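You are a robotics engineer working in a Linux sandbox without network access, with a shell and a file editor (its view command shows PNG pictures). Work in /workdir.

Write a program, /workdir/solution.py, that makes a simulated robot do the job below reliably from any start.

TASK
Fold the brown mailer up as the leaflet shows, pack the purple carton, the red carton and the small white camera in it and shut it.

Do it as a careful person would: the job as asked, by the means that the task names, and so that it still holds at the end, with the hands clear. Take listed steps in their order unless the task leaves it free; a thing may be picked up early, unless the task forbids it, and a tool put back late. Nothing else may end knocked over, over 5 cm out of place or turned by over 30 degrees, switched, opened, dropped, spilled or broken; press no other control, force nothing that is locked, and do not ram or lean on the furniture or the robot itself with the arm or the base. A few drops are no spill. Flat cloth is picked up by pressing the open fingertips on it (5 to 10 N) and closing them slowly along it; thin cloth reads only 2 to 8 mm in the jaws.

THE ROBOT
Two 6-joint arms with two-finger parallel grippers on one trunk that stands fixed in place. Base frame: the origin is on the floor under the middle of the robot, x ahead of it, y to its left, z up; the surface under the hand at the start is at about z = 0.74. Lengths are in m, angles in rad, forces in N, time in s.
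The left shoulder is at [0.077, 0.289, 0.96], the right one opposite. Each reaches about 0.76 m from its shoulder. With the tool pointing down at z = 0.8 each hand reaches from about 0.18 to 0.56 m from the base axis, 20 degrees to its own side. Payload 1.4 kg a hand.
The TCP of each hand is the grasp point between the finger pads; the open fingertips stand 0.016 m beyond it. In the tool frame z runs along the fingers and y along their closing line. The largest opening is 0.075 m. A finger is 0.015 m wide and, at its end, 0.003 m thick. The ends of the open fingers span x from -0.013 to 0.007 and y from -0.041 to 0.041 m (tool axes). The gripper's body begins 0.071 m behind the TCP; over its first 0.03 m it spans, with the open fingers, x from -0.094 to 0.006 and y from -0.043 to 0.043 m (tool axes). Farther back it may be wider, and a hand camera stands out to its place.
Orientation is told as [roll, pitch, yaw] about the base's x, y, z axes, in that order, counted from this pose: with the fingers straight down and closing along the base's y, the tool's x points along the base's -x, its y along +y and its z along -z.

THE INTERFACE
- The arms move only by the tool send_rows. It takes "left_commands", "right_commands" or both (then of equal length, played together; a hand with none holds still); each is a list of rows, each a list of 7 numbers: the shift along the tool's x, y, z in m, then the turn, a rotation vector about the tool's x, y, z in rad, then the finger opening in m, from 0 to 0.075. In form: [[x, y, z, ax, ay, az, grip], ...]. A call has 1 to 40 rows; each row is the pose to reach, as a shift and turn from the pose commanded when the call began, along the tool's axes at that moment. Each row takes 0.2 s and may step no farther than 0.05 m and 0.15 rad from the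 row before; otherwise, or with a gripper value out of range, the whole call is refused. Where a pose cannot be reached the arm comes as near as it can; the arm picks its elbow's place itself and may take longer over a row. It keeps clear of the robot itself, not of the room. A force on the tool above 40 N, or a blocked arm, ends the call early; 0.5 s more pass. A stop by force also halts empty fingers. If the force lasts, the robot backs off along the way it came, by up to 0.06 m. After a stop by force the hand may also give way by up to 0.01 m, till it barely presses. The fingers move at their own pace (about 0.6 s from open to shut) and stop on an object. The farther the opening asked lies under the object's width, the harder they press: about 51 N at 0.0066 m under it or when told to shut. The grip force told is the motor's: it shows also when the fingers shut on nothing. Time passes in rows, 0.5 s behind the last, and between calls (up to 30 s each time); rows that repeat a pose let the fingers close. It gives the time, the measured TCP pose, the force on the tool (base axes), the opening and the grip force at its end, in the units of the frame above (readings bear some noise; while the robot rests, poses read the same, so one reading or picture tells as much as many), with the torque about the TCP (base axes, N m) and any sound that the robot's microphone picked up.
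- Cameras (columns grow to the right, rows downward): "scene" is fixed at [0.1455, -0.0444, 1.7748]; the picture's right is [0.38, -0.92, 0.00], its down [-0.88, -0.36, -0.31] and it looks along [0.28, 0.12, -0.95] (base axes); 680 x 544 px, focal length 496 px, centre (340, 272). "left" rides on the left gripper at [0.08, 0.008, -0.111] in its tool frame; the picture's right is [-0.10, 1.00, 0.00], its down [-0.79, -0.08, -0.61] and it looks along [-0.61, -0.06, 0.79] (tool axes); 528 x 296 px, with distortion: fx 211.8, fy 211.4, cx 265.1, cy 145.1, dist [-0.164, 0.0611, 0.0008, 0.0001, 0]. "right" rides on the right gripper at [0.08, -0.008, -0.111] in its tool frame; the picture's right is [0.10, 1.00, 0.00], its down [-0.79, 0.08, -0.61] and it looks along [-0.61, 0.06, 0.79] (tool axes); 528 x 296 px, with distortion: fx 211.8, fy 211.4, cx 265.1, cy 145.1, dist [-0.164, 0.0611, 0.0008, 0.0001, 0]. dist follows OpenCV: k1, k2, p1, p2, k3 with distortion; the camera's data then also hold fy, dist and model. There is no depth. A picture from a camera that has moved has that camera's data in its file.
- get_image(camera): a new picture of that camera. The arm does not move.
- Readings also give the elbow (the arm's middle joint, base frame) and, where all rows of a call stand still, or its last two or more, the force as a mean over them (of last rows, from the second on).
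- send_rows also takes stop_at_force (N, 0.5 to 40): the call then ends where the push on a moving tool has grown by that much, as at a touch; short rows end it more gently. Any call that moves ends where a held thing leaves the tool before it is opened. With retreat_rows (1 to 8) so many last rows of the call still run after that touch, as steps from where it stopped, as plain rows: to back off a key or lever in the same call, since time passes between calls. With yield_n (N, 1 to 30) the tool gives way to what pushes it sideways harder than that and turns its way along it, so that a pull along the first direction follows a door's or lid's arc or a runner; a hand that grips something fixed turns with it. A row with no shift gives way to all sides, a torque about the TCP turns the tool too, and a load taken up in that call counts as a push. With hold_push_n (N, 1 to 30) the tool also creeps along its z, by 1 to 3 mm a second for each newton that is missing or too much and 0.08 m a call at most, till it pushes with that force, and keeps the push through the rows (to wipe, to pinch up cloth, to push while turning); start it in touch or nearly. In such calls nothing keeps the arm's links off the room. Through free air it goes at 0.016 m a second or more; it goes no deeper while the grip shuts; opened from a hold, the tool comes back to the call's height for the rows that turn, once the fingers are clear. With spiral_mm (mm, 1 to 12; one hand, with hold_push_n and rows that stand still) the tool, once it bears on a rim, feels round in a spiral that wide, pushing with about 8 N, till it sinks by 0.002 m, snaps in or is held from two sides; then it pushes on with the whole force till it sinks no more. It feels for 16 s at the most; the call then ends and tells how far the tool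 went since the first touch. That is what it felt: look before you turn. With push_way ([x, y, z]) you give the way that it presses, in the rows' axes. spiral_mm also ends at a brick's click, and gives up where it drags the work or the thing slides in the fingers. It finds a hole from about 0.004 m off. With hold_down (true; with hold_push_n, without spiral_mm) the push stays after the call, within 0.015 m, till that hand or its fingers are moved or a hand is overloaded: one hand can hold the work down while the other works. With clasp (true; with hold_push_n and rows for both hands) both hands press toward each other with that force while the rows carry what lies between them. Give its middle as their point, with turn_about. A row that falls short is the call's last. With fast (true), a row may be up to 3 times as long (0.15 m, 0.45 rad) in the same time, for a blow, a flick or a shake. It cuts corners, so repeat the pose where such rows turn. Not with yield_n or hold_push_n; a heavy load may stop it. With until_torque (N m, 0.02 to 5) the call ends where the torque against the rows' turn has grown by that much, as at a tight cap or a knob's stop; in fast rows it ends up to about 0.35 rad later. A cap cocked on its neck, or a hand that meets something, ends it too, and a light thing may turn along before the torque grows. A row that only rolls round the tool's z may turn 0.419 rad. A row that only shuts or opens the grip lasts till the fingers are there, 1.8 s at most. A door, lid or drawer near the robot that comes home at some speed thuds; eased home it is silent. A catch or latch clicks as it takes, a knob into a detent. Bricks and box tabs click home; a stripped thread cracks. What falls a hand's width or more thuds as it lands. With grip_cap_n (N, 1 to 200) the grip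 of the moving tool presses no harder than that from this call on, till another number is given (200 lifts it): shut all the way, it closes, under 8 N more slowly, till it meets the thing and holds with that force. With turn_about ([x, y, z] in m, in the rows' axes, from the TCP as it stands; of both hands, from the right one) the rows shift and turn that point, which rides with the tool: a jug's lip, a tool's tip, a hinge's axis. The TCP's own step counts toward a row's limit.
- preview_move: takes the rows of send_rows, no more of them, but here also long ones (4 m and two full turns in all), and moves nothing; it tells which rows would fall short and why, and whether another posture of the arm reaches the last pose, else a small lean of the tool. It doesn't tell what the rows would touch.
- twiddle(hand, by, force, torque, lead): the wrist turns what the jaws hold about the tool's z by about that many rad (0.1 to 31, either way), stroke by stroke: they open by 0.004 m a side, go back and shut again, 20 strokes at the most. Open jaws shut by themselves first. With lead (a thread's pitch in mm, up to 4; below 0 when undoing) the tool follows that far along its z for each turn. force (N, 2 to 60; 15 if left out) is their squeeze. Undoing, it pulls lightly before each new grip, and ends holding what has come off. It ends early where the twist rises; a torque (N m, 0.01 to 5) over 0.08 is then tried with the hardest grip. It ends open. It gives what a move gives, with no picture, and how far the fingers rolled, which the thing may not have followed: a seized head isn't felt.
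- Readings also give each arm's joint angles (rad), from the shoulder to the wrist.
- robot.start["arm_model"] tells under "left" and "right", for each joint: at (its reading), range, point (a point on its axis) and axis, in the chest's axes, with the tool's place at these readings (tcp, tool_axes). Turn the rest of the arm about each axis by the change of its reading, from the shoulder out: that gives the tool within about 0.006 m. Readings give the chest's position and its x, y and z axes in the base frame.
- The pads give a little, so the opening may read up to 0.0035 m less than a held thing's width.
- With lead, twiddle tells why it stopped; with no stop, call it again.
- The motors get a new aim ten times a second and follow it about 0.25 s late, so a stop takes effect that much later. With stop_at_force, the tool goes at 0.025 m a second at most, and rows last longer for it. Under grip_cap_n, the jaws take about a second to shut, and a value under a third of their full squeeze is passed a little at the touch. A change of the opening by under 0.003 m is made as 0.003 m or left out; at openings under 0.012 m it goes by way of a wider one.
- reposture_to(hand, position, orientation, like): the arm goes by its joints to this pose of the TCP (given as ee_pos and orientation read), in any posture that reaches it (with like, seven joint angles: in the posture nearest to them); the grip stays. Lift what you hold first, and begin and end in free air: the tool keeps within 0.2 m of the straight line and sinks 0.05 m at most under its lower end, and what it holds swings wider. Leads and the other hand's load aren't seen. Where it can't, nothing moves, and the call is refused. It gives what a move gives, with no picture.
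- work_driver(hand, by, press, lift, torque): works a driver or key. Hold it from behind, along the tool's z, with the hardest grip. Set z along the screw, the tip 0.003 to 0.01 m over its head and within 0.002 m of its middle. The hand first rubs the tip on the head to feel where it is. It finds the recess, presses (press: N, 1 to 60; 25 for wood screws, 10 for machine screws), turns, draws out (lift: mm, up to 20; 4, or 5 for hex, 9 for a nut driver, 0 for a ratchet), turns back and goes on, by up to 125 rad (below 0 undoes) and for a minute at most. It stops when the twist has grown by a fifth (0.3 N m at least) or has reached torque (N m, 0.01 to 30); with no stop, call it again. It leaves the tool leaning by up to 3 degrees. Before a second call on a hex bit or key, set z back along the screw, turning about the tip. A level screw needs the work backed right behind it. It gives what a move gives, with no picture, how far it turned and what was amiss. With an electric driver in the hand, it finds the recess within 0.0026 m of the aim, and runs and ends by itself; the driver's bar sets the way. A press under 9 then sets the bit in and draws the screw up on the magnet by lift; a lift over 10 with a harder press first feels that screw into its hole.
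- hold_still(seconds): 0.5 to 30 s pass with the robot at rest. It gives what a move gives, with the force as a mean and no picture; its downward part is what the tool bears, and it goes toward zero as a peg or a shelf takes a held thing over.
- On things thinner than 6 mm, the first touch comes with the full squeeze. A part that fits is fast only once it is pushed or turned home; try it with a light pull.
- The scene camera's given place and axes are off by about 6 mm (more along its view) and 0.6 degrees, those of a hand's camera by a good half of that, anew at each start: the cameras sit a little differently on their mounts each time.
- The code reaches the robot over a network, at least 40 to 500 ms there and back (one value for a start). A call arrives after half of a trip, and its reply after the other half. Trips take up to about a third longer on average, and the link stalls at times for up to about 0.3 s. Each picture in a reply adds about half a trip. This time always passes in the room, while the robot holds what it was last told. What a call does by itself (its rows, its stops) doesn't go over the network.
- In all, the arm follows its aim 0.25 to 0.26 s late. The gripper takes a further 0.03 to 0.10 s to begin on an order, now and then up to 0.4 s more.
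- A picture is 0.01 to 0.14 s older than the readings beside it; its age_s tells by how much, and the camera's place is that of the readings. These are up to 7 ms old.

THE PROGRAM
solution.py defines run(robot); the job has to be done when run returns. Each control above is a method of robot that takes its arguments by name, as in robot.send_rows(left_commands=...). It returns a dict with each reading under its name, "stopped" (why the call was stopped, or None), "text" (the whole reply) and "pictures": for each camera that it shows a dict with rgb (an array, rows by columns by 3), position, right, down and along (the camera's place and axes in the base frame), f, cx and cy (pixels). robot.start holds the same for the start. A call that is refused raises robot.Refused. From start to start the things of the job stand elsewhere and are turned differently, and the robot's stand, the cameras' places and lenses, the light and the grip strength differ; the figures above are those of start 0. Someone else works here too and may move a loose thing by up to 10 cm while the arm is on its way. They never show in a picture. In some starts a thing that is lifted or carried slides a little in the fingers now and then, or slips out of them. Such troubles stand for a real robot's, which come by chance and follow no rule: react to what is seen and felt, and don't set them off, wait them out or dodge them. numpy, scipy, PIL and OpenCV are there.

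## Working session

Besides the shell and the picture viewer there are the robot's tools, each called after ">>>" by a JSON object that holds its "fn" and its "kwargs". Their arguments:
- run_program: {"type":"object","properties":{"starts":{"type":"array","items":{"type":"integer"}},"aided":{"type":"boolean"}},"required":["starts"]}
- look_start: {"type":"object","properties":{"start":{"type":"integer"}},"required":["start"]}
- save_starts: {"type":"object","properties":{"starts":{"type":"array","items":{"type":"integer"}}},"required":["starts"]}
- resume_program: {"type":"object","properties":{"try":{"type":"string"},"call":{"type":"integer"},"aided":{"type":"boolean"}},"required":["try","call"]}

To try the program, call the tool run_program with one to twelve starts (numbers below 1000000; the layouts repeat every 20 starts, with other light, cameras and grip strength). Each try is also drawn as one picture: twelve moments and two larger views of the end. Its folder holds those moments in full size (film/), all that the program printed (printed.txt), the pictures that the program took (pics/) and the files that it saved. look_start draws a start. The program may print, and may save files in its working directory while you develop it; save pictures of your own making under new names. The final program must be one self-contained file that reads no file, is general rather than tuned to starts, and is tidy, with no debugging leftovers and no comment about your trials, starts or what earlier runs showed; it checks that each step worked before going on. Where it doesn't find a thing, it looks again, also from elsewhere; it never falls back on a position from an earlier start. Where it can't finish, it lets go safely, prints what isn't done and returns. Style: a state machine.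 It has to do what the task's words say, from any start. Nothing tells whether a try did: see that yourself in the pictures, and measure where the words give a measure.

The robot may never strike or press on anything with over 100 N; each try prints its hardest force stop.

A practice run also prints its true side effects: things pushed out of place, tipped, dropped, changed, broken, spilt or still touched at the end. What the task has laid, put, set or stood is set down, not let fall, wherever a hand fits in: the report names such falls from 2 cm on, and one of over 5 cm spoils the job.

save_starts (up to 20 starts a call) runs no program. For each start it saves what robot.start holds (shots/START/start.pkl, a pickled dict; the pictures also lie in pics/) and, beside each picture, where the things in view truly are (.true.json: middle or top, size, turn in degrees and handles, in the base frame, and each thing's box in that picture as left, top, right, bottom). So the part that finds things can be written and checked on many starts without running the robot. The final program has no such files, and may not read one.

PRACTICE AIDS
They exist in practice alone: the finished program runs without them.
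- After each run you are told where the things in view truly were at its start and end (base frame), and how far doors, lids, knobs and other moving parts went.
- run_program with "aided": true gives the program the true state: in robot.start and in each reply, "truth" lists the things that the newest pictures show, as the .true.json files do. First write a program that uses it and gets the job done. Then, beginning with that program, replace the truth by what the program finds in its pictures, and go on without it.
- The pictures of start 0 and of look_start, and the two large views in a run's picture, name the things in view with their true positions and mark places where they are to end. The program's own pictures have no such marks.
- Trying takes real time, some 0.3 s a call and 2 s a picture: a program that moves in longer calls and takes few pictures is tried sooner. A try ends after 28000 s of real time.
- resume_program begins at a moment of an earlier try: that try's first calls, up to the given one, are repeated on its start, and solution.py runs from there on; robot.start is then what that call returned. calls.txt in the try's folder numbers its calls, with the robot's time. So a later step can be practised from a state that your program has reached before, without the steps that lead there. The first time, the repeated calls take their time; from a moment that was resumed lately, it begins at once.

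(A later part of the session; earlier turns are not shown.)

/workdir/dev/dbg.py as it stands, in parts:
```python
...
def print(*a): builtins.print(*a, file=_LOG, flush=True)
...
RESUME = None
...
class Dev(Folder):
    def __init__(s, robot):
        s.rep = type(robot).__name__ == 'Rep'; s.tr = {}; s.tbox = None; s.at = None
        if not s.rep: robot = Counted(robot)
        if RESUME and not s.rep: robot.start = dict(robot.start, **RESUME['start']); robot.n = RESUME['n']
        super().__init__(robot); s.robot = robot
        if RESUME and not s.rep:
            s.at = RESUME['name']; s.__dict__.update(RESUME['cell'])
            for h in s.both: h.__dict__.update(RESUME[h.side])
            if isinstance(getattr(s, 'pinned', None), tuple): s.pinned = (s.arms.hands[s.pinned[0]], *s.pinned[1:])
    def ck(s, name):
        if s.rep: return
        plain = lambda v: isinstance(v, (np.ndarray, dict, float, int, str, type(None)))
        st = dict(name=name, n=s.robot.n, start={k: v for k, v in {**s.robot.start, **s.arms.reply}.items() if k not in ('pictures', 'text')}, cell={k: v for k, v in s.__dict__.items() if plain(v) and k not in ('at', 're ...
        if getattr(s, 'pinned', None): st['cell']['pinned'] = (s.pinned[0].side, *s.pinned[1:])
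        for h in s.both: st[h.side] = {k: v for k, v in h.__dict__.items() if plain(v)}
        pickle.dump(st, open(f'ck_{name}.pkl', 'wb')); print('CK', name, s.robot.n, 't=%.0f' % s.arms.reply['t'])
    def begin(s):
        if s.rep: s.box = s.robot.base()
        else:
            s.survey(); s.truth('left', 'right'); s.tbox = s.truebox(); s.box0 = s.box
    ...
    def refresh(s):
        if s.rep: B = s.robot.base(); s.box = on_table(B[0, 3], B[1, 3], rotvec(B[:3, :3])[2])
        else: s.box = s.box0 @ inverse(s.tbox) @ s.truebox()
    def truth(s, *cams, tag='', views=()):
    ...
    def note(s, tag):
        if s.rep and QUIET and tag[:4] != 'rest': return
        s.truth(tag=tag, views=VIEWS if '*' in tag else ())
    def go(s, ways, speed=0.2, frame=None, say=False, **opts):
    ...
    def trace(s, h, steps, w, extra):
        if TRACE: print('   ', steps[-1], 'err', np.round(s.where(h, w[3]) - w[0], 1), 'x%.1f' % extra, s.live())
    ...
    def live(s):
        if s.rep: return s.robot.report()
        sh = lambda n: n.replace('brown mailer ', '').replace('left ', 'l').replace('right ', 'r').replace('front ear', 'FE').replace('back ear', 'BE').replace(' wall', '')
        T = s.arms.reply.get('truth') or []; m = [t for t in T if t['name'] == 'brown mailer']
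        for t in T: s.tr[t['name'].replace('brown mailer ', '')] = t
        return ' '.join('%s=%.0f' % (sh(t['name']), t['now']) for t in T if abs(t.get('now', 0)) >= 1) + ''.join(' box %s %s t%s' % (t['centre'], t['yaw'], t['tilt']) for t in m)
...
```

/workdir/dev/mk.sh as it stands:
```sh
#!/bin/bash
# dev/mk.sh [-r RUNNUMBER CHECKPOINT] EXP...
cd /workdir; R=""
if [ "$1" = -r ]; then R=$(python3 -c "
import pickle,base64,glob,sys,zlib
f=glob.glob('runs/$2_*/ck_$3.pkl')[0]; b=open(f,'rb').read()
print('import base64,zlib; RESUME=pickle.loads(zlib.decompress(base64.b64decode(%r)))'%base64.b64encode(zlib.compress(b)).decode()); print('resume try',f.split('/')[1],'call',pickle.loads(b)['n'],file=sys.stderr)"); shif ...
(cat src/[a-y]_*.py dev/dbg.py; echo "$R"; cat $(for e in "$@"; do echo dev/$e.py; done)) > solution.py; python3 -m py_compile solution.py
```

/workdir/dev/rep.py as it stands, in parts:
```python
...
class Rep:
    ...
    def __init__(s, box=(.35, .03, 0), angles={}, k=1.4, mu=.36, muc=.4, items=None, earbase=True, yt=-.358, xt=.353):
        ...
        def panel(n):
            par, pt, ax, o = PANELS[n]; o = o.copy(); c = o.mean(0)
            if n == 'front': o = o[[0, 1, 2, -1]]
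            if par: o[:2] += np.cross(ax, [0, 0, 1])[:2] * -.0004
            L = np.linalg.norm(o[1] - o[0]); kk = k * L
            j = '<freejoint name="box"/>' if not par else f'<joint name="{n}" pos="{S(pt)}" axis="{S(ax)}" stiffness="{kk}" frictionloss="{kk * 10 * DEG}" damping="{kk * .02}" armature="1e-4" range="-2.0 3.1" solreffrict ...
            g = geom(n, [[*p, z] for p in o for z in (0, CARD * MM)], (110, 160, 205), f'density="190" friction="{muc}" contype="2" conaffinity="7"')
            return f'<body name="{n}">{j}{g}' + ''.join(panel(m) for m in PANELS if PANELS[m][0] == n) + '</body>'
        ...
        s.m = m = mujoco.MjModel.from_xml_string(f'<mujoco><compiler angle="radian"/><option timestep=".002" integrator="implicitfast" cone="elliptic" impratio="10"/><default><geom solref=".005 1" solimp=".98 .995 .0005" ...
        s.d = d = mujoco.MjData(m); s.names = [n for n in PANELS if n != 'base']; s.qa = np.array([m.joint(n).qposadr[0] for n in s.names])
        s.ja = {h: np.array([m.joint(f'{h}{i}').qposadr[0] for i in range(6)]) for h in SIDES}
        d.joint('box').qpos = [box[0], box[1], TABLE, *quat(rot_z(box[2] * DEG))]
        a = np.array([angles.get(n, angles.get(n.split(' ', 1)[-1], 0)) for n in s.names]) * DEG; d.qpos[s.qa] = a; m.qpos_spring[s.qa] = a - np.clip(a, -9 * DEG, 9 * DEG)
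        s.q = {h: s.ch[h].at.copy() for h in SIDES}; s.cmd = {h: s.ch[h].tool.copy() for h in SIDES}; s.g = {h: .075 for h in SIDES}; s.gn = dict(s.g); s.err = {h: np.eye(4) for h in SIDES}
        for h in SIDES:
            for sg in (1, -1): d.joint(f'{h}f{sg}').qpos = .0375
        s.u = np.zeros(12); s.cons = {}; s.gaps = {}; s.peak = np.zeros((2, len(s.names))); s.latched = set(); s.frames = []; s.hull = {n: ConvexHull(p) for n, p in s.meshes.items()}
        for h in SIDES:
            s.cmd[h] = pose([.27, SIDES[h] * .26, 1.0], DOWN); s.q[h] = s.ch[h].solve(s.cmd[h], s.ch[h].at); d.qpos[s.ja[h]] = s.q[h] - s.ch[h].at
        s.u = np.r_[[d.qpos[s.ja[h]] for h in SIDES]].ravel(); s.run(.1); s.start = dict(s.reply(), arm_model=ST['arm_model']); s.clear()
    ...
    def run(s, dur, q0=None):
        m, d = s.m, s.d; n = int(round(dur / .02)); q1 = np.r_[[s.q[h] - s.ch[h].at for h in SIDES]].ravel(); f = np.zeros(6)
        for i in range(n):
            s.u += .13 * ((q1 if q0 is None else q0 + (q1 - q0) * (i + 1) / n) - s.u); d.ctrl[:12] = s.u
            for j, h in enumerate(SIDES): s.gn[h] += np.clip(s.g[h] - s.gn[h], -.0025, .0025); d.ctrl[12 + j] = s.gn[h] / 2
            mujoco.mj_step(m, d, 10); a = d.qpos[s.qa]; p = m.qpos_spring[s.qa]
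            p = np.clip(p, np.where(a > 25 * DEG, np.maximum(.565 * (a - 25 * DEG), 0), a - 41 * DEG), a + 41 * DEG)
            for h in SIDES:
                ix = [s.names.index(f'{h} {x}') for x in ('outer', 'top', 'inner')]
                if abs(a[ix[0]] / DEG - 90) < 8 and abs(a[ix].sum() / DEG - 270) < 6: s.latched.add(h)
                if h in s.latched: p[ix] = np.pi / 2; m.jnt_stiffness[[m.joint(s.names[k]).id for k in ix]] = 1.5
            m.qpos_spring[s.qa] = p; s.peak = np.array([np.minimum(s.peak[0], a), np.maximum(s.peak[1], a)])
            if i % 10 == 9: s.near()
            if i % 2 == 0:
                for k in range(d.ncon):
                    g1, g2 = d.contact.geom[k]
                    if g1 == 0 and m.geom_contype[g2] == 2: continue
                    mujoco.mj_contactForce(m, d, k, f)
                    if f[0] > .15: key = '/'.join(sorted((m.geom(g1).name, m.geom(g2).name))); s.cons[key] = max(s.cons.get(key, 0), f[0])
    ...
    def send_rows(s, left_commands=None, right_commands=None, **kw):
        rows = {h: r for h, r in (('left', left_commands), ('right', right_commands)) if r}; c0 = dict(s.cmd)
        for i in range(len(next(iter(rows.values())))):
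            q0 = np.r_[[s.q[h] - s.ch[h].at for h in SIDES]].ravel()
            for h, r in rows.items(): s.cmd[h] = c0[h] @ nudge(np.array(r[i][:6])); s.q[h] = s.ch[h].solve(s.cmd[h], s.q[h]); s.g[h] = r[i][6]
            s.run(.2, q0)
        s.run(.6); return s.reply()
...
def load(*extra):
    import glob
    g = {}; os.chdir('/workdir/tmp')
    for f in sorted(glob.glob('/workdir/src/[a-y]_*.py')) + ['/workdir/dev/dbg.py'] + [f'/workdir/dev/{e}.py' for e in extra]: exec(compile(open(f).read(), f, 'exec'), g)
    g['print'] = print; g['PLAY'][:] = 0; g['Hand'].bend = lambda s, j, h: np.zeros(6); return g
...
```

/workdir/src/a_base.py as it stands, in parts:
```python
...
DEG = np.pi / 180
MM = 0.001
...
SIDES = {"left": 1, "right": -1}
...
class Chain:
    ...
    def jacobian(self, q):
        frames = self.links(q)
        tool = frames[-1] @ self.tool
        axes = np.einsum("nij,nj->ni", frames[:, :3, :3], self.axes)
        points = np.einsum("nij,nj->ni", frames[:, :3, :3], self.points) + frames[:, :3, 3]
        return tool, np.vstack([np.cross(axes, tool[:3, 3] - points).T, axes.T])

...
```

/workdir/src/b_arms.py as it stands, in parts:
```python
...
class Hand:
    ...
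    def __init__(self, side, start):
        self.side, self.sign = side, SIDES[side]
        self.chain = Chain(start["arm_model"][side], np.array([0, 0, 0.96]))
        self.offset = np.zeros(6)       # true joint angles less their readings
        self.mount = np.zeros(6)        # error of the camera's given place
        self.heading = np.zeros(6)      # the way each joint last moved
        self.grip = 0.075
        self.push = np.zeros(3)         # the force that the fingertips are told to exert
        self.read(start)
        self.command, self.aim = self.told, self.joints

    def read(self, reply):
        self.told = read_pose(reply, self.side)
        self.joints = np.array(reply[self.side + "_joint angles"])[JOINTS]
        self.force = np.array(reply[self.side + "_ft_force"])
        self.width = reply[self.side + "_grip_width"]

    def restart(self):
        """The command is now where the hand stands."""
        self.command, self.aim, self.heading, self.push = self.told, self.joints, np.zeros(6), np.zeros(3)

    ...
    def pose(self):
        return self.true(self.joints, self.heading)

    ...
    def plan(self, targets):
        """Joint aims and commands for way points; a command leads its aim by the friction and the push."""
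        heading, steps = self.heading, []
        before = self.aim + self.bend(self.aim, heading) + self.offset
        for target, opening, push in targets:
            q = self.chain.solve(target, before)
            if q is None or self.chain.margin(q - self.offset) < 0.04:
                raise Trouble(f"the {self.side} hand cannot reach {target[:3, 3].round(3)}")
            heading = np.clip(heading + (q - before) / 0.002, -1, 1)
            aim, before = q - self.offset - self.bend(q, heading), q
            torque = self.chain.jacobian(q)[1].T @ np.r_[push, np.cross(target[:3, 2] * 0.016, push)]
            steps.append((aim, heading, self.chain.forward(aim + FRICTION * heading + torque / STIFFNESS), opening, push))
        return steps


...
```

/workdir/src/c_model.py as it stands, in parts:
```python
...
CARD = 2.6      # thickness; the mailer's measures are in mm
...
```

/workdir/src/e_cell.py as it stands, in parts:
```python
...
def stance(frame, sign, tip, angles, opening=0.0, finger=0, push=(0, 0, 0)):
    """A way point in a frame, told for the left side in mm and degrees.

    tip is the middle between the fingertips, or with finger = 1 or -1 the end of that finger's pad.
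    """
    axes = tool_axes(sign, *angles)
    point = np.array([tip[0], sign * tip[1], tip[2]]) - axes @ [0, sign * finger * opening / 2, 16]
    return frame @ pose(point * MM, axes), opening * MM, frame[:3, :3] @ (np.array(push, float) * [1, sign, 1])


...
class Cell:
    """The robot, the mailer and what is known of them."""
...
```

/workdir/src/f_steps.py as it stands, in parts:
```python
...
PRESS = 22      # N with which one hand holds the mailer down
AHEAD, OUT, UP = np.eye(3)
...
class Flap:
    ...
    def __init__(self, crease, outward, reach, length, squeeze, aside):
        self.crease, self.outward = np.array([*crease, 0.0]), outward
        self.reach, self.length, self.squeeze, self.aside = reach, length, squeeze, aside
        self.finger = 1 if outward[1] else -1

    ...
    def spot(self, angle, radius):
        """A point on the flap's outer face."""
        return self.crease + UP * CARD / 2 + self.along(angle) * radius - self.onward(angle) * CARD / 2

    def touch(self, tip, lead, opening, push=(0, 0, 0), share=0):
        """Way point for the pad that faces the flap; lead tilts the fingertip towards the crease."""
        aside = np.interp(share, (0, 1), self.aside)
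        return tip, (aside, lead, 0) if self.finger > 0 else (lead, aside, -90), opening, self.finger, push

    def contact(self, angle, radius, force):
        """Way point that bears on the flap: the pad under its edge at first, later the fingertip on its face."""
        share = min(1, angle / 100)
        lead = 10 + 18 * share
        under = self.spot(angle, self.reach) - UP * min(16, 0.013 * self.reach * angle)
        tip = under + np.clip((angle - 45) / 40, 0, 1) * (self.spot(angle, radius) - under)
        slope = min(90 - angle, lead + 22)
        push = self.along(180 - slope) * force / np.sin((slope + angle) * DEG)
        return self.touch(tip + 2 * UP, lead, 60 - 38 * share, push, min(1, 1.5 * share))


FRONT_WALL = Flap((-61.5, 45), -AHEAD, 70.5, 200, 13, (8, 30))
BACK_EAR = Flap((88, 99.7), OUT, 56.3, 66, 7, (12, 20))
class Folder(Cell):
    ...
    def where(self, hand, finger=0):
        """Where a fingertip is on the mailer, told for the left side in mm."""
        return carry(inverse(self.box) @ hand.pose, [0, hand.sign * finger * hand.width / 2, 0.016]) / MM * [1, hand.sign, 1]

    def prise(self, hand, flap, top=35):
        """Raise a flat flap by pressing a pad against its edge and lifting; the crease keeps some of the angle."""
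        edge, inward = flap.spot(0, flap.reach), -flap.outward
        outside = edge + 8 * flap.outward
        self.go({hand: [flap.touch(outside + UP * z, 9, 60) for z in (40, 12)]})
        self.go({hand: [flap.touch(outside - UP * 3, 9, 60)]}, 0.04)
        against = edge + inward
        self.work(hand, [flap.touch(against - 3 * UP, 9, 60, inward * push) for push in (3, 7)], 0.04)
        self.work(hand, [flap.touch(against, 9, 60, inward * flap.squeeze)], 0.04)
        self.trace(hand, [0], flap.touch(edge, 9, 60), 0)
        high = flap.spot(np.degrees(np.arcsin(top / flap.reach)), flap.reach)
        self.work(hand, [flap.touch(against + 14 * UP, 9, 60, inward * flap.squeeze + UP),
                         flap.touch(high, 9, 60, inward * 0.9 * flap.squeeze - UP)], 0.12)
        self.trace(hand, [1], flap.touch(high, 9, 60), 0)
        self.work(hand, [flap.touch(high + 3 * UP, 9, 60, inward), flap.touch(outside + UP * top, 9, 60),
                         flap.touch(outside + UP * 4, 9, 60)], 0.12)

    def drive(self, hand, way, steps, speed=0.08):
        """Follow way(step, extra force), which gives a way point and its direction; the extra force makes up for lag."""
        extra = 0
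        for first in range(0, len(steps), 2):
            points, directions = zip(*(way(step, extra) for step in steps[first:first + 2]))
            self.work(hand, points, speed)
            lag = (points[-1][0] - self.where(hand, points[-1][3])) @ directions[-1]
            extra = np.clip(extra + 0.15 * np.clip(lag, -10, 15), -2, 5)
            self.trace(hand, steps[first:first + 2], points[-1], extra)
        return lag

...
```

>>> {"fn": "resume_program", "kwargs": {"try": "020_start11", "call": 49, "aided": true}}

```text
start 11: the program ran to its end; ended at 70 s after 23 calls; force stops 1, the hardest at 51 N; side effects: mailer is still touched; picture: runs/024_start11/film.png
truly, at the start (base frame, m): brown mailer middle [0.369, 0.002, 0.741], turned -92.0 degrees; purple carton middle [0.495, -0.225, 0.748], turned -86.0 degrees; brown mailer inside top [0.373, 0.002, 0.743], turned -92.0 degrees; red carton middle [0.634, -0.232, 0.748], turned -119.0 degrees; small white camera middle [0.483, 0.225, 0.754], turned -85.0 degrees; brown mailer right wall top middle [0.363, -0.176, 0.741], turned to 0.0 degrees (shut 90.0, open 0.0); brown mailer right inner wall middle [0.362, -0.214, 0.741], turned to 0.0 degrees (shut 90.0, open 0.0); brown mailer left front ear middle [0.277, 0.133, 0.741], turned to -0.0 degrees (shut 90.0, open 0.0); brown mailer right outer wall middle [0.364, -0.137, 0.741], turned to 0.0 degrees (shut 90.0, open 0.0); brown mailer left outer wall middle [0.373, 0.141, 0.741], turned to 0.0 degrees (shut 90.0, open 0.0); brown mailer left wall top middle [0.375, 0.18, 0.741], turned to 0.0 degrees (shut 90.0, open 0.0); brown mailer left inner wall middle [0.376, 0.218, 0.741], turned to 0.0 degrees (shut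 90.0, open 0.0); brown mailer right front ear middle [0.269, -0.122, 0.741], turned to -0.0 degrees (shut 90.0, open 0.0); brown mailer right back ear middle [0.46, -0.129, 0.741], turned to 0.0 degrees (shut 90.0, open 0.0); brown mailer front wall middle [0.272, 0.005, 0.741], turned to 0.0 degrees (shut 90.0, open 0.0); travel bottle middle [0.495, -0.32, 0.782], turned -115.0 degrees
truly, at the end (base frame, m): brown mailer middle [0.376, -0.001, 0.741], turned -95.0 degrees; purple carton middle [0.495, -0.225, 0.748], turned -86.0 degrees; brown mailer inside top [0.38, -0.001, 0.743], turned -95.0 degrees; red carton middle [0.634, -0.232, 0.748], turned -119.0 degrees; small white camera middle [0.484, 0.224, 0.754], turned -86.0 degrees; brown mailer front wall middle [0.308, 0.005, 0.776], turned to 79.1 degrees (shut 90.0, open 0.0); brown mailer back wall middle [0.473, -0.008, 0.742], turned to 0.0 degrees (shut 90.0, open 0.0); brown mailer left front ear middle [0.318, 0.132, 0.775], turned to -0.5 degrees (shut 90.0, open 0.0); brown mailer right outer wall middle [0.365, -0.139, 0.742], turned to 0.0 degrees (shut 90.0, open 0.0); brown mailer right front ear middle [0.298, -0.122, 0.775], turned to -0.5 degrees (shut 90.0, open 0.0); brown mailer right back ear middle [0.462, -0.135, 0.742], turned to 0.0 degrees (shut 90.0, open 0.0); brown mailer right wall top middle [0.362, -0.178, 0.742], turned to 0.0 degrees (shut 90.0, open 0.0); brown mailer left outer wall middle [0.387, 0.138, 0.742], turned to 0.0 degrees (shut 90.0, open 0.0); brown mailer left wall top middle [0.39, 0.177, 0.742], turned to -0.0 degrees (shut 90.0, open 0.0); brown mailer left back ear middle [0.482, 0.119, 0.742], turned to 0.1 degrees (shut 90.0, open 0.0); brown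 mailer right inner wall middle [0.359, -0.216, 0.742], turned to 0.0 degrees (shut 90.0, open 0.0)
truly, parts that move: brown mailer right wall top turns from 90 (shut) to 0 (open) degrees: 0 at the start, 0 to 0 on the way, 0 at the end; brown mailer right inner wall turns from 90 (shut) to 0 (open) degrees: 0 at the start, 0 to 0 on the way, 0 at the end; brown mailer left front ear turns from 90 (shut) to 0 (open) degrees: -0 at the start, -11.2 to -0 on the way, -0.5 at the end; brown mailer right outer wall turns from 90 (shut) to 0 (open) degrees: 0 at the start, 0 to 0.1 on the way, 0 at the end; brown mailer left outer wall turns from 90 (shut) to 0 (open) degrees: 0 at the start, 0 to 0.1 on the way, 0 at the end; brown mailer left wall top turns from 90 (shut) to 0 (open) degrees: 0 at the start, 0 to 0 on the way, -0 at the end; brown mailer left inner wall turns from 90 (shut) to 0 (open) degrees: 0 at the start, 0 to 0 on the way, -0 at the end; brown mailer right front ear turns from 90 (shut) to 0 (open) degrees: -0 at the start, -11.2 to -0 on the way, -0.5 at the end
```

```bash
cd /workdir && cut -c1-170 $(ls -d runs/* | tail -1)/out.txt
```

```text
start    box [0.374, 0.0, 0.742] -94.0 0 front wall=7
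CK set 35 t=58
    23 err [-2.6  3.2 -0.1] x0.2 front=14 box [0.374, 0.0, 0.741] -94.0 t0
    45 err [-6.7  3.7 -2.8] x1.2 front=32 box [0.375, 0.0, 0.741] -94.0 t0
    67 err [12.2 -0.8  7.1] x-0.3 front=77 box [0.375, 0.0, 0.741] -94.0 t0
    89 err [ 5.  -0.4  2. ] x-1.1 front=95 box [0.375, 0.0, 0.741] -94.0 t0
    111 err [3.6 0.6 0.1] x-1.6 front=116 box [0.375, 0.0, 0.741] -94.0 t0
    133 err [-0.  -0.1 -0.2] x-1.6 front=136 lFE=-2 rFE=-2 box [0.375, 0.0, 0.741] -94.0 t0
    155 err [-10.8   0.3   9.7] x0.4 front=139 lFE=-9 rFE=-9 box [0.375, 0.0, 0.741] -94.0 t0
   ** stopped in row 2 (left hand): the force on the tool passed its limit at 51 N (the readings are from after the stop); the commanded pose is now the measured one {'st
    174 err [-14.1  -2.4  32. ] x2.7 front=141 lFE=-10 rFE=-10 box [0.376, 0.0, 0.741] -95.0 t0
over*    box [0.376, -0.001, 0.741] -95.0 0 lFE=-11 rFE=-11
rest    box [0.376, -0.001, 0.741] -95.0 0 front wall=79 lFE=-0 rFE=-0
CK front 50 t=69
```

```bash
cd /workdir
python3 - <<'EOF'
import re
s=open('src/b_arms.py').read()
s=s.replace("self.push = np.zeros(3)         # the force that the fingertips are told to exert","self.push = np.zeros(6)         # the force and torque that the tool is told to exert")
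s=s.replace("self.joints, np.zeros(6), np.zeros(3)","self.joints, np.zeros(6), np.zeros(6)")
s=s.replace("torque = self.chain.jacobian(q)[1].T @ np.r_[push, np.cross(target[:3, 2] * 0.016, push)]","torque = self.chain.jacobian(q)[1].T @ push")
open('src/b_arms.py','w').write(s)
s=open('src/e_cell.py').read()
a=s.index("    point = np.array([tip[0]"); b=s.index("ROOM =")
s=s[:a]+'''    lever = axes @ [0, sign * finger * opening / 2, 16] * MM
    point, force = np.array([tip, push], float) * [1, sign, 1]
    wrench = np.array([force, np.cross(lever, force)]) @ frame[:3, :3].T
    return frame @ pose(point * MM - lever, axes), opening * MM, wrench.ravel()


'''+s[b:]
open('src/e_cell.py','w').write(s)
s=open('dev/dbg.py').read()
s=s.replace("for h in s.both: h.__dict__.update(RESUME[h.side])","for h in s.both: h.__dict__.update(RESUME[h.side]); h.push = np.r_[h.push, 0, 0, 0][:6]")
open('dev/dbg.py','w').write(s)
s=open('dev/rep.py').read()
s=s.replace("c0 = dict(s.cmd)\n","c0 = dict(s.cmd)\n        if 'grip_cap_n' in kw:\n            for h in rows: s.m.actuator_forcerange[12 + list(SIDES).index(h)] = np.array([-2, 2]) * min(50, kw['grip_cap_n'])\n")
s=s.replace("np.maximum(.565 * (a - 25 * DEG), 0)","np.maximum(.565 * (a - s.y0), 0)").replace("s.u = np.zeros(12);","s.y0 = np.array([25 if 'ear' in n else 19 for n in s.names]) * DEG; s.u = np.zeros(12);").replace("np.where(a > 25 * DEG,","np.where(a > s.y0,")
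s=s.replace('range="-2.0 3.1"','range="-2.0 {2.44 if n in ("front", "back") else 3.1}"')
open('dev/rep.py','w').write(s)
s=open('src/f_steps.py').read()
a=s.index('    def prise('); b=s.index('    def drive(')
s=s[:a]+'''    def prise(self, hand, flap, top=30):
        """Raise a flat flap: one finger stands behind its crease, the other grips its edge and is rocked up."""
        width, inward = flap.span, -flap.outward
        edge = flap.spot(0, flap.reach)
        outside = edge + 8 * flap.outward

        def rocked(lead, opening, press):
            return flap.crease + inward * (width - flap.reach) + UP * CARD, flap.angles(lead, 0), opening, -flap.finger, -press * UP

        self.go({hand: [flap.touch(outside + UP * z, 7, width) for z in (40, 12)]})
        self.go({hand: [flap.touch(outside - UP, 7, width)]}, 0.04)
        self.trace(hand, ['down'], flap.touch(edge, 7, width), 0)
        self.go({hand: [flap.touch(edge - UP, 6, width, inward * 2)]}, 0.04)
        self.trace(hand, ['edge'], flap.touch(edge, 7, width), 0)
        self.go({hand: [(*rocked(-3, width, 0)[:4], inward - 4 * UP), rocked(-4, width, PRESS)]}, 0.06)
        self.trace(hand, ['stand'], flap.touch(edge, 7, width), 0)
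        self.go({hand: [rocked(-4, width - 14, PRESS)]}, rest=2, grip_cap_n=flap.squeeze)
        self.trace(hand, ['grip %.1f' % (hand.width * 1000)], flap.touch(edge, 7, width), 0)
        self.go({hand: [rocked(top, width - 14, PRESS)]})
        self.trace(hand, ['rocked %.1f' % (hand.width * 1000)], flap.touch(edge, 7, width), 0)
        tip, angles, _, finger, _ = rocked(top, 75, 0)
        self.go({hand: [rocked(top, 75, 6), (tip + 4 * UP, angles, 75, finger), flap.touch(outside + 45 * UP, 10, 60)]}, grip_cap_n=200)

'''+s[b:]
a=s.index('    def touch('); b=s.index('    def contact(')
s=s[:a]+'''    def angles(self, lead, aside):
        """The tool's tilt with a pad facing the flap; lead tilts the fingertip towards the crease."""
        return (aside, lead, 0) if self.finger > 0 else (lead, aside, -90)

    def touch(self, tip, lead, opening, push=(0, 0, 0), share=0):
        return tip, self.angles(lead, np.interp(share, (0, 1), self.aside)), opening, self.finger, push

'''+s[b:]
s=s.replace("self.finger = 1 if outward[1] else -1","self.finger, self.span = 1 if outward[1] else -1, min(75, reach + 12)")
s=s.replace("70.5, 200, 13, (8, 30)","70.5, 200, 12, (0, 30)")
open('src/f_steps.py','w').write(s)
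EOF
cat > dev/e16.py <<'EOF'
SETUP=dict(box=(.369,.002,0)); TRACE=True
def run(robot):
    c=Dev(robot); h,o=c.both
    if not c.at: c.begin(); c.go({c.left:[((0,170,150),(0,20,-60),60)],c.right:[((0,150,150),(0,20,0),60)]})
    c.go({h:[((-110,105,90),(4,12,-90),75,-1)]}); c.truth('left','right')
    for i in range(2):
        c.prise(h,FRONT_WALL); c.note('set'); c.refresh()
        if c.tr.get('front wall',c.tr.get('front'))['now']>3.5: break
    c.ck('set')
EOF
python3 dev/rep.py e16 0.002 | cut -c1-200; dev/mk.sh -r 020 flat e16
```

```text
== 0.002
     box 369 2 z-0 yaw 0 |  | 
    down err [-8.2  0.3  0.4] x0.0     box 369 2 z-0 yaw 0 |  | Ltip-/table:7
    edge err [ 7.4 -2.2  0.5] x0.0     box 376 0 z-0 yaw -0 |  | Ltip-/table:7 Ltip-/front:0
    stand err [ 7.7 -2.4  5.4] x0.0     box 377 0 z-0 yaw -0 |  | Ltip-/front:0 Ltip-/table:1
    grip 60.9 err [21.6 -2.4  4.8] x0.0     box 377 0 z-0 yaw -0 |  | 
    rocked 58.3 err [21.  -2.9  3.8] x0.0     box 377 0 z-0 yaw -0 |  | Ltip-/front:54 !Lrail~shelf=10 !Lcyl~shelf=0 !Lcam~shelf=0 !Lj5~shelf=0 !Lbrk~shelf=2
set     box 374 0 z0 yaw 0 |  | Ltip-/front:56 !Lj5~shelf=0 !Lcyl~shelf=0 !Lcam~shelf=0 !Lbrk~shelf=5
    down err [-8.4  0.6  0.4] x0.0     box 374 0 z-0 yaw 0 |  | Ltip-/table:7
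    edge err [ 7.6 -2.3  0.5] x0.0     box 382 -1 z0 yaw 0 |  | Ltip-/table:6 Ltip-/front:0
    stand err [ 7.9 -2.6  5.3] x0.0     box 383 -1 z-0 yaw 0 |  | Ltip-/table:1 Ltip-/front:0
    grip 60.9 err [21.9 -2.6  4.7] x0.0     box 383 -1 z-0 yaw 0 |  | 
    rocked 58.3 err [21.3 -3.1  3.8] x0.0     box 383 -2 z-0 yaw 0 |  | Ltip-/front:54 !Lcyl~shelf=0 !Lj5~shelf=1 !Lcam~shelf=0 !Lbrk~shelf=6
set     box 380 -2 z0 yaw 0 |  | Ltip-/front:55 !Lj5~shelf=1 !Lcyl~shelf=0 !Lcam~shelf=2 !Lbrk~shelf=9resume try 020_start11 call 23
```

```bash
cd /workdir && python3 - <<'EOF'
s=open('src/f_steps.py').read()
a=s.index('    def prise('); b=s.index('    def drive(')
s=s[:a]+'''    def prise(self, hand, flap, rock=22):
        """Raise a flat flap: one finger stands on its crease, the other grips its edge and is rocked up."""
        span = flap.span
        stand = flap.crease + flap.outward * (flap.reach + 6 - span) + UP * CARD

        def rocked(lead, opening, press=0, height=0):
            return stand + height * UP, flap.angles(lead, flap.aside[0]), opening, -flap.finger, -press * UP

        self.go({hand: [rocked(4, span, 0, height) for height in (40, 12)]})
        self.go({hand: [rocked(4, span), rocked(4, span, PRESS)]}, 0.06)
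        edge = flap.touch(flap.spot(0, flap.reach), 0, 0)
        self.trace(hand, ['stand', self.where(hand, -flap.finger).round(1)][::-1], edge, 0); print(self.where(hand, -flap.finger).round(1))
        self.go({hand: [rocked(4, span - 14, PRESS)]}, rest=1, grip_cap_n=flap.squeeze)
        self.trace(hand, ['grip %.1f' % (hand.width * 1000)], edge, 0)
        self.go({hand: [rocked(-rock, span - 14, PRESS)]})
        self.trace(hand, ['rocked %.1f' % (hand.width * 1000)], edge, 0); print(self.where(hand, -flap.finger).round(1))
        self.go({hand: [rocked(-rock, 75, PRESS / 2), rocked(-rock, 75, 0, 4), rocked(0, 75, 0, 40)]}, grip_cap_n=200)

'''+s[b:]
s=s.replace("70.5, 200, 12, (0, 30)","70.5, 200, 13, (10, 30)")
open('src/f_steps.py','w').write(s)
EOF
python3 dev/rep.py e16 0.002 0.13 -0.05 | cut -c1-200
```

```text
== 0.002
     box 369 2 z-0 yaw 0 |  | 
    stand err [-5.8 -0.4  1.1] x0.0     box 369 2 z-0 yaw 0 |  | Ltip-/table:28 !Lfin-~shelf=1 !Lrail~shelf=6
[-64.1  45.9   4.6]
    grip 62.6 err [-3.9  0.   1.5] x0.0     box 365 2 z-0 yaw 0 |  | Ltip-/table:30 Ltip+/front:32 Ltip-/front:15 !Lfin-~shelf=7
    rocked 62.4 err [ 3.1  0.8 31.3] x0.0     box 365 2 z-0 yaw 0 | front=24[0..24] | Ltip+/front:32 Ltip-/front:11
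[-71.8  45.4   6.3]
set     box 366 2 z-0 yaw 0 | front=0[-1..24] | Ltip+/front:29
    stand err [-5.8 -0.4  1.1] x0.0     box 366 2 z-0 yaw 0 |  | Ltip-/table:28 !Lfin-~shelf=0 !Lrail~shelf=4
[-64.1  45.9   4.6]
    grip 62.7 err [-4.1 -0.1  1.6] x0.0     box 362 2 z-0 yaw 0 |  | Ltip-/table:30 Ltip+/front:31 Ltip-/front:9 !Lfin-~shelf=5
    rocked 62.5 err [ 2.9  0.7 31.4] x0.0     box 362 2 z-0 yaw 0 | front=24[0..24] | Ltip+/front:32 Ltip-/front:11
[-72.   45.4   6.3]
set     box 362 3 z-0 yaw 0 | front=0[-1..24] | Ltip+/front:35
== 0.13
     box 369 130 z-0 yaw 0 |  | 
    stand err [-6.2 -0.2  1.1] x0.0     box 369 130 z-0 yaw 0 |  | Ltip-/table:33 !Lfin-~shelf=0 !Lrail~shelf=0
[-64.5  45.6   5.8]
    grip 60.7 err [-4.8  0.2  2. ] x0.0     box 368 130 z-0 yaw 0 |  | Ltip-/table:34 Ltip+/front:32 !Lrail~shelf=12 !Lfin-~shelf=0
    rocked 59.6 err [ 2.4  2.1 28.9] x0.0     box 368 130 z-0 yaw 0 |  | Ltip+/front:33
[-75.3  45.8   4.4]
set     box 369 130 z0 yaw -0 |  | Ltip+/front:26
    stand err [-6.2 -0.2  1.1] x0.0     box 369 130 z-0 yaw -0 |  | Ltip-/table:33 !Lfin-~shelf=0 !Lrail~shelf=0
[-64.6  45.6   5.8]
    grip 60.7 err [-4.8  0.3  2. ] x0.0     box 368 130 z-0 yaw 0 |  | Ltip-/table:34 Ltip+/front:32 !Lrail~shelf=12 !Lfin-~shelf=0
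    rocked 59.6 err [ 2.3  2.1 28.9] x0.0     box 369 130 z-0 yaw 0 |  | Ltip+/front:34
[-75.4  45.8   4.4]
set     box 369 130 z0 yaw -0 |  | Ltip+/front:26
== -0.05
     box 369 -50 z-0 yaw 0 |  | 
    stand err [-5.7 -0.5  1.1] x0.0     box 369 -50 z-0 yaw 0 |  | Ltip-/table:27 !Lfin-~shelf=8 !Lrail~shelf=10
[-63.9  45.9   3.8]
    grip 65.1 err [-4.7 -0.2  1.5] x0.0     box 364 -50 z-0 yaw 0 |  | Ltip-/table:19 Ltip+/front:29 Ltip-/front:14
    rocked 64.0 err [ 2.2  0.5 31.2] x0.0     box 365 -50 z-0 yaw 0 | front=25[0..25] | Ltip+/front:31 Ltip-/front:18
[-71.2  45.2   5.6]
set     box 365 -50 z-0 yaw 0 | front=0[-0..25] | Ltip+/front:26 Ltip-/front:8
    stand err [-5.7 -0.6  1.1] x0.0     box 365 -50 z-0 yaw 0 |  | Ltip-/table:27 !Lfin-~shelf=5 !Lrail~shelf=6
[-63.9  45.9   3.8]
    grip 64.7 err [-4.5 -0.3  1.5] x0.0     box 361 -49 z-0 yaw 1 |  | Ltip-/table:18 Ltip+/front:30 Ltip-/front:16
    rocked 63.7 err [ 2.4  0.5 31.3] x0.0     box 361 -49 z-0 yaw 1 | front=25[0..25] | Ltip+/front:31 Ltip-/front:17
[-71.3  45.2   5.8]
set     box 361 -49 z-0 yaw 1 | front=0[-0..25] | Ltip+/front:27 Ltip-/front:7
```

```bash
cd /workdir && cat > dev/e16.py <<'EOF'
SETUP=dict(box=(.369,.002,0)); TRACE=True
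def prise(c,h,P,cap,u0,aside=10,v=45):
    def R(lead,w,press=0,z=0): return ((u0,v,2.6+z),(lead,aside,-90),w,1,(0,0,-press))
    def go(pts,sp,tag,**o):
        st=Cell.go(c,{h:pts},sp,**o); print(tag,'near',c.tip(h,-1),'far',c.tip(h,1),'w%.1f'%(h.width*1000),h.force.round(0),c.live(),(st or '')[:80])
    Cell.go(c,{h:[R(0,75,0,40),R(0,75,0,12)]},.2)
    go([R(0,75),R(0,75,P)],.06,'stand')
    go([R(3.5,75,P)],.02,'near ')
    go([R(3.5,60,P)],.06,'grip ',rest=1,grip_cap_n=cap)
    go([R(2.5,60,P),R(1.5,60,P),R(0,60,P)],.06,'slow ')
    go([R(-10,60,P)],.2,'10   ')
    go([R(-24,60,P)],.2,'24   ')
    w=h.width*1000+3
    go([R(-24,w,0,2),R(-24,w,0,6),R(-20,75,0,12),R(0,75,0,45)],.2,'off  ',grip_cap_n=200)
def run(robot):
    c=Dev(robot); h,o=c.both
    if not c.at: c.begin(); c.go({c.left:[((0,170,150),(0,20,-60),60)],c.right:[((0,150,150),(0,20,0),60)]})
    c.go({h:[((-110,105,90),(4,12,-90),75,-1)]}); c.truth('left','right')
    for P,cap,u0 in ((16,12,-62),(20,16,-62),(16,8,-62)):
        prise(c,h,P,cap,u0); c.note('set'); c.refresh()
        if c.tr.get('front wall',c.tr.get('front'))['now']>3.5: break
    c.ck('set')
EOF
python3 dev/rep.py e16 0.002 | cut -c1-200;  dev/mk.sh -r 020 flat e16
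```

```text
== 0.002
     box 369 2 z-0 yaw 0 |  | 
stand near [-138.    46.6    3.5] far [-63.   46.7   3.4] w75.0 [ 1.  0. 23.]     box 369 2 z-0 yaw -0 |  | Ltip+/front:4 !Lfin-~shelf=6 
near  near [-138.    46.5    1. ] far [-64.   47.1   3.8] w74.1 [10. -5. 17.]     box 368 2 z0 yaw 0 |  | Ltip+/front:9 Ltip-/table:20 !Lfin-~shelf=2 
grip  near [-135.9   46.7    1.7] far [-70.6  47.1   3.2] w65.4 [-8.  4. 23.]     box 365 3 z-0 yaw 0 |  | Ltip-/table:13 Ltip+/front:23 Ltip-/front:13 
slow  near [-135.7   46.9    6.1] far [-71.7  47.1   3.6] w64.1 [-9.  4. 23.]     box 365 3 z-0 yaw 0 | front=4 | Ltip+/front:24 Ltip-/front:14 
10    near [-133.7   47.1   18. ] far [-72.   47.1   4.8] w63.1 [-9.  4. 22.]     box 365 3 z-0 yaw 0 | front=13[4..13] | Ltip+/front:24 Ltip-/front:15 
24    near [-127.8   47.5   33.8] far [-71.6  46.9   6.5] w62.5 [-11.   4.  21.]     box 365 3 z-0 yaw 0 | front=26[13..26] | Ltip+/front:23 Ltip-/front:15 
off   near [-137.1   45.1   47.6] far [-62.1  45.   47.4] w75.0 [ 7. -5. -1.]     box 367 2 z0 yaw 0 | front=4[4..26] | Ltip+/front:21 Ltip-/front:9 
set     box 367 2 z0 yaw 0 |  | resume try 020_start11 call 23
```

>>> {"fn": "resume_program", "kwargs": {"try": "020_start11", "call": 23, "aided": true}}

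```text
start 11: the program ran to its end; ended at 35 s after 14 calls; force stops 0; side effects: none; picture: runs/025_start11/film.png
truly, at the start (base frame, m): brown mailer middle [0.369, 0.002, 0.741], turned -92.0 degrees; purple carton middle [0.495, -0.225, 0.748], turned -86.0 degrees; brown mailer inside top [0.373, 0.002, 0.743], turned -92.0 degrees; red carton middle [0.634, -0.232, 0.748], turned -119.0 degrees; small white camera middle [0.483, 0.225, 0.754], turned -85.0 degrees; brown mailer right wall top middle [0.363, -0.176, 0.741], turned to 0.0 degrees (shut 90.0, open 0.0); brown mailer right inner wall middle [0.362, -0.214, 0.741], turned to 0.0 degrees (shut 90.0, open 0.0); brown mailer left front ear middle [0.277, 0.133, 0.741], turned to -0.0 degrees (shut 90.0, open 0.0); brown mailer right outer wall middle [0.364, -0.137, 0.741], turned to 0.0 degrees (shut 90.0, open 0.0); brown mailer left outer wall middle [0.373, 0.141, 0.741], turned to 0.0 degrees (shut 90.0, open 0.0); brown mailer left wall top middle [0.375, 0.18, 0.741], turned to 0.0 degrees (shut 90.0, open 0.0); brown mailer left inner wall middle [0.376, 0.218, 0.741], turned to 0.0 degrees (shut 90.0, open 0.0); brown mailer right front ear middle [0.269, -0.122, 0.741], turned to -0.0 degrees (shut 90.0, open 0.0); brown mailer right back ear middle [0.46, -0.129, 0.741], turned to 0.0 degrees (shut 90.0, open 0.0); brown mailer front wall middle [0.272, 0.005, 0.741], turned to 0.0 degrees (shut 90.0, open 0.0); travel bottle middle [0.495, -0.32, 0.782], turned -115.0 degrees
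truly, at the end (base frame, m): brown mailer middle [0.367, 0.002, 0.742], turned -92.0 degrees; purple carton middle [0.495, -0.225, 0.748], turned -86.0 degrees; brown mailer inside top [0.371, 0.002, 0.743], turned -92.0 degrees; red carton middle [0.634, -0.232, 0.748], turned -119.0 degrees; small white camera middle [0.483, 0.225, 0.754], turned -85.0 degrees; brown mailer front wall middle [0.271, 0.005, 0.746], turned to 6.6 degrees (shut 90.0, open 0.0); brown mailer left front ear middle [0.276, 0.133, 0.745], turned to 0.0 degrees (shut 90.0, open 0.0); brown mailer left outer wall middle [0.371, 0.141, 0.742], turned to 0.0 degrees (shut 90.0, open 0.0); brown mailer right outer wall middle [0.363, -0.137, 0.742], turned to 0.0 degrees (shut 90.0, open 0.0); brown mailer right wall top middle [0.362, -0.176, 0.742], turned to 0.0 degrees (shut 90.0, open 0.0); brown mailer left wall top middle [0.373, 0.18, 0.742], turned to -0.0 degrees (shut 90.0, open 0.0); brown mailer right inner wall middle [0.36, -0.214, 0.742], turned to -0.0 degrees (shut 90.0, open 0.0); brown mailer right front ear middle [0.268, -0.122, 0.745], turned to 0.0 degrees (shut 90.0, open 0.0); brown mailer right back ear middle [0.459, -0.128, 0.742], turned to 0.0 degrees (shut 90.0, open 0.0); brown mailer left inner wall middle [0.374, 0.218, 0.742], turned to -0.0 degrees (shut 90.0, open 0.0); brown mailer back wall middle [0.464, -0.001, 0.742], turned to -0.0 degrees (shut 90.0, open 0.0)
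truly, parts that move: brown mailer right wall top turns from 90 (shut) to 0 (open) degrees: 0 at the start, 0 to 0 on the way, 0 at the end; brown mailer right inner wall turns from 90 (shut) to 0 (open) degrees: 0 at the start, 0 to 0 on the way, -0 at the end; brown mailer left front ear turns from 90 (shut) to 0 (open) degrees: -0 at the start, -0 to -0 on the way, 0 at the end; brown mailer right outer wall turns from 90 (shut) to 0 (open) degrees: 0 at the start, 0 to 0 on the way, 0 at the end; brown mailer left outer wall turns from 90 (shut) to 0 (open) degrees: 0 at the start, 0 to 0 on the way, 0 at the end; brown mailer left wall top turns from 90 (shut) to 0 (open) degrees: 0 at the start, 0 to 0 on the way, -0 at the end; brown mailer left inner wall turns from 90 (shut) to 0 (open) degrees: 0 at the start, 0 to 0 on the way, -0 at the end; brown mailer right front ear turns from 90 (shut) to 0 (open) degrees: -0 at the start, -0 to -0 on the way, 0 at the end
```

```bash
cd /workdir && cut -c1-190 $(ls -d runs/* | tail -1)/out.txt
```

```text
stand near [-140.8   46.1    4.3] far [-66.1  46.3   3.5] w74.7 [-1.  0. 23.]  box [0.369, 0.002, 0.742] -92.0 t0 
near  near [-142.8   45.8    2.5] far [-68.1  45.9   3.9] w74.7 [ 6. -1. 19.]  box [0.369, 0.002, 0.742] -92.0 t0 
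grip  near [-138.4   45.8    2.5] far [-68.5  46.    3.6] w69.9 [-5.  0. 22.]  box [0.367, 0.002, 0.742] -92.0 t0 
slow  near [-137.7   46.4    5.8] far [-68.2  46.5   3.5] w69.6 [-4. -0. 22.] front=3 box [0.367, 0.002, 0.742] -92.0 t0 
10    near [-134.6   46.8   18.3] far [-66.8  46.8   4.2] w69.3 [-4. -0. 19.] front=14 box [0.367, 0.002, 0.742] -92.0 t0 
24    near [-126.    47.2   34.1] far [-65.4  46.3   5.1] w67.2 [-1. -2. 19.] front=28 box [0.367, 0.002, 0.741] -92.0 t0 
off   near [-136.7   45.4   47.4] far [-61.7  45.6  47. ] w75.0 [ 1. -2. -1.] front=7 box [0.367, 0.002, 0.742] -92.0 t0 
set    box [0.367, 0.002, 0.742] -92.0 0 
CK set 37 t=35
```

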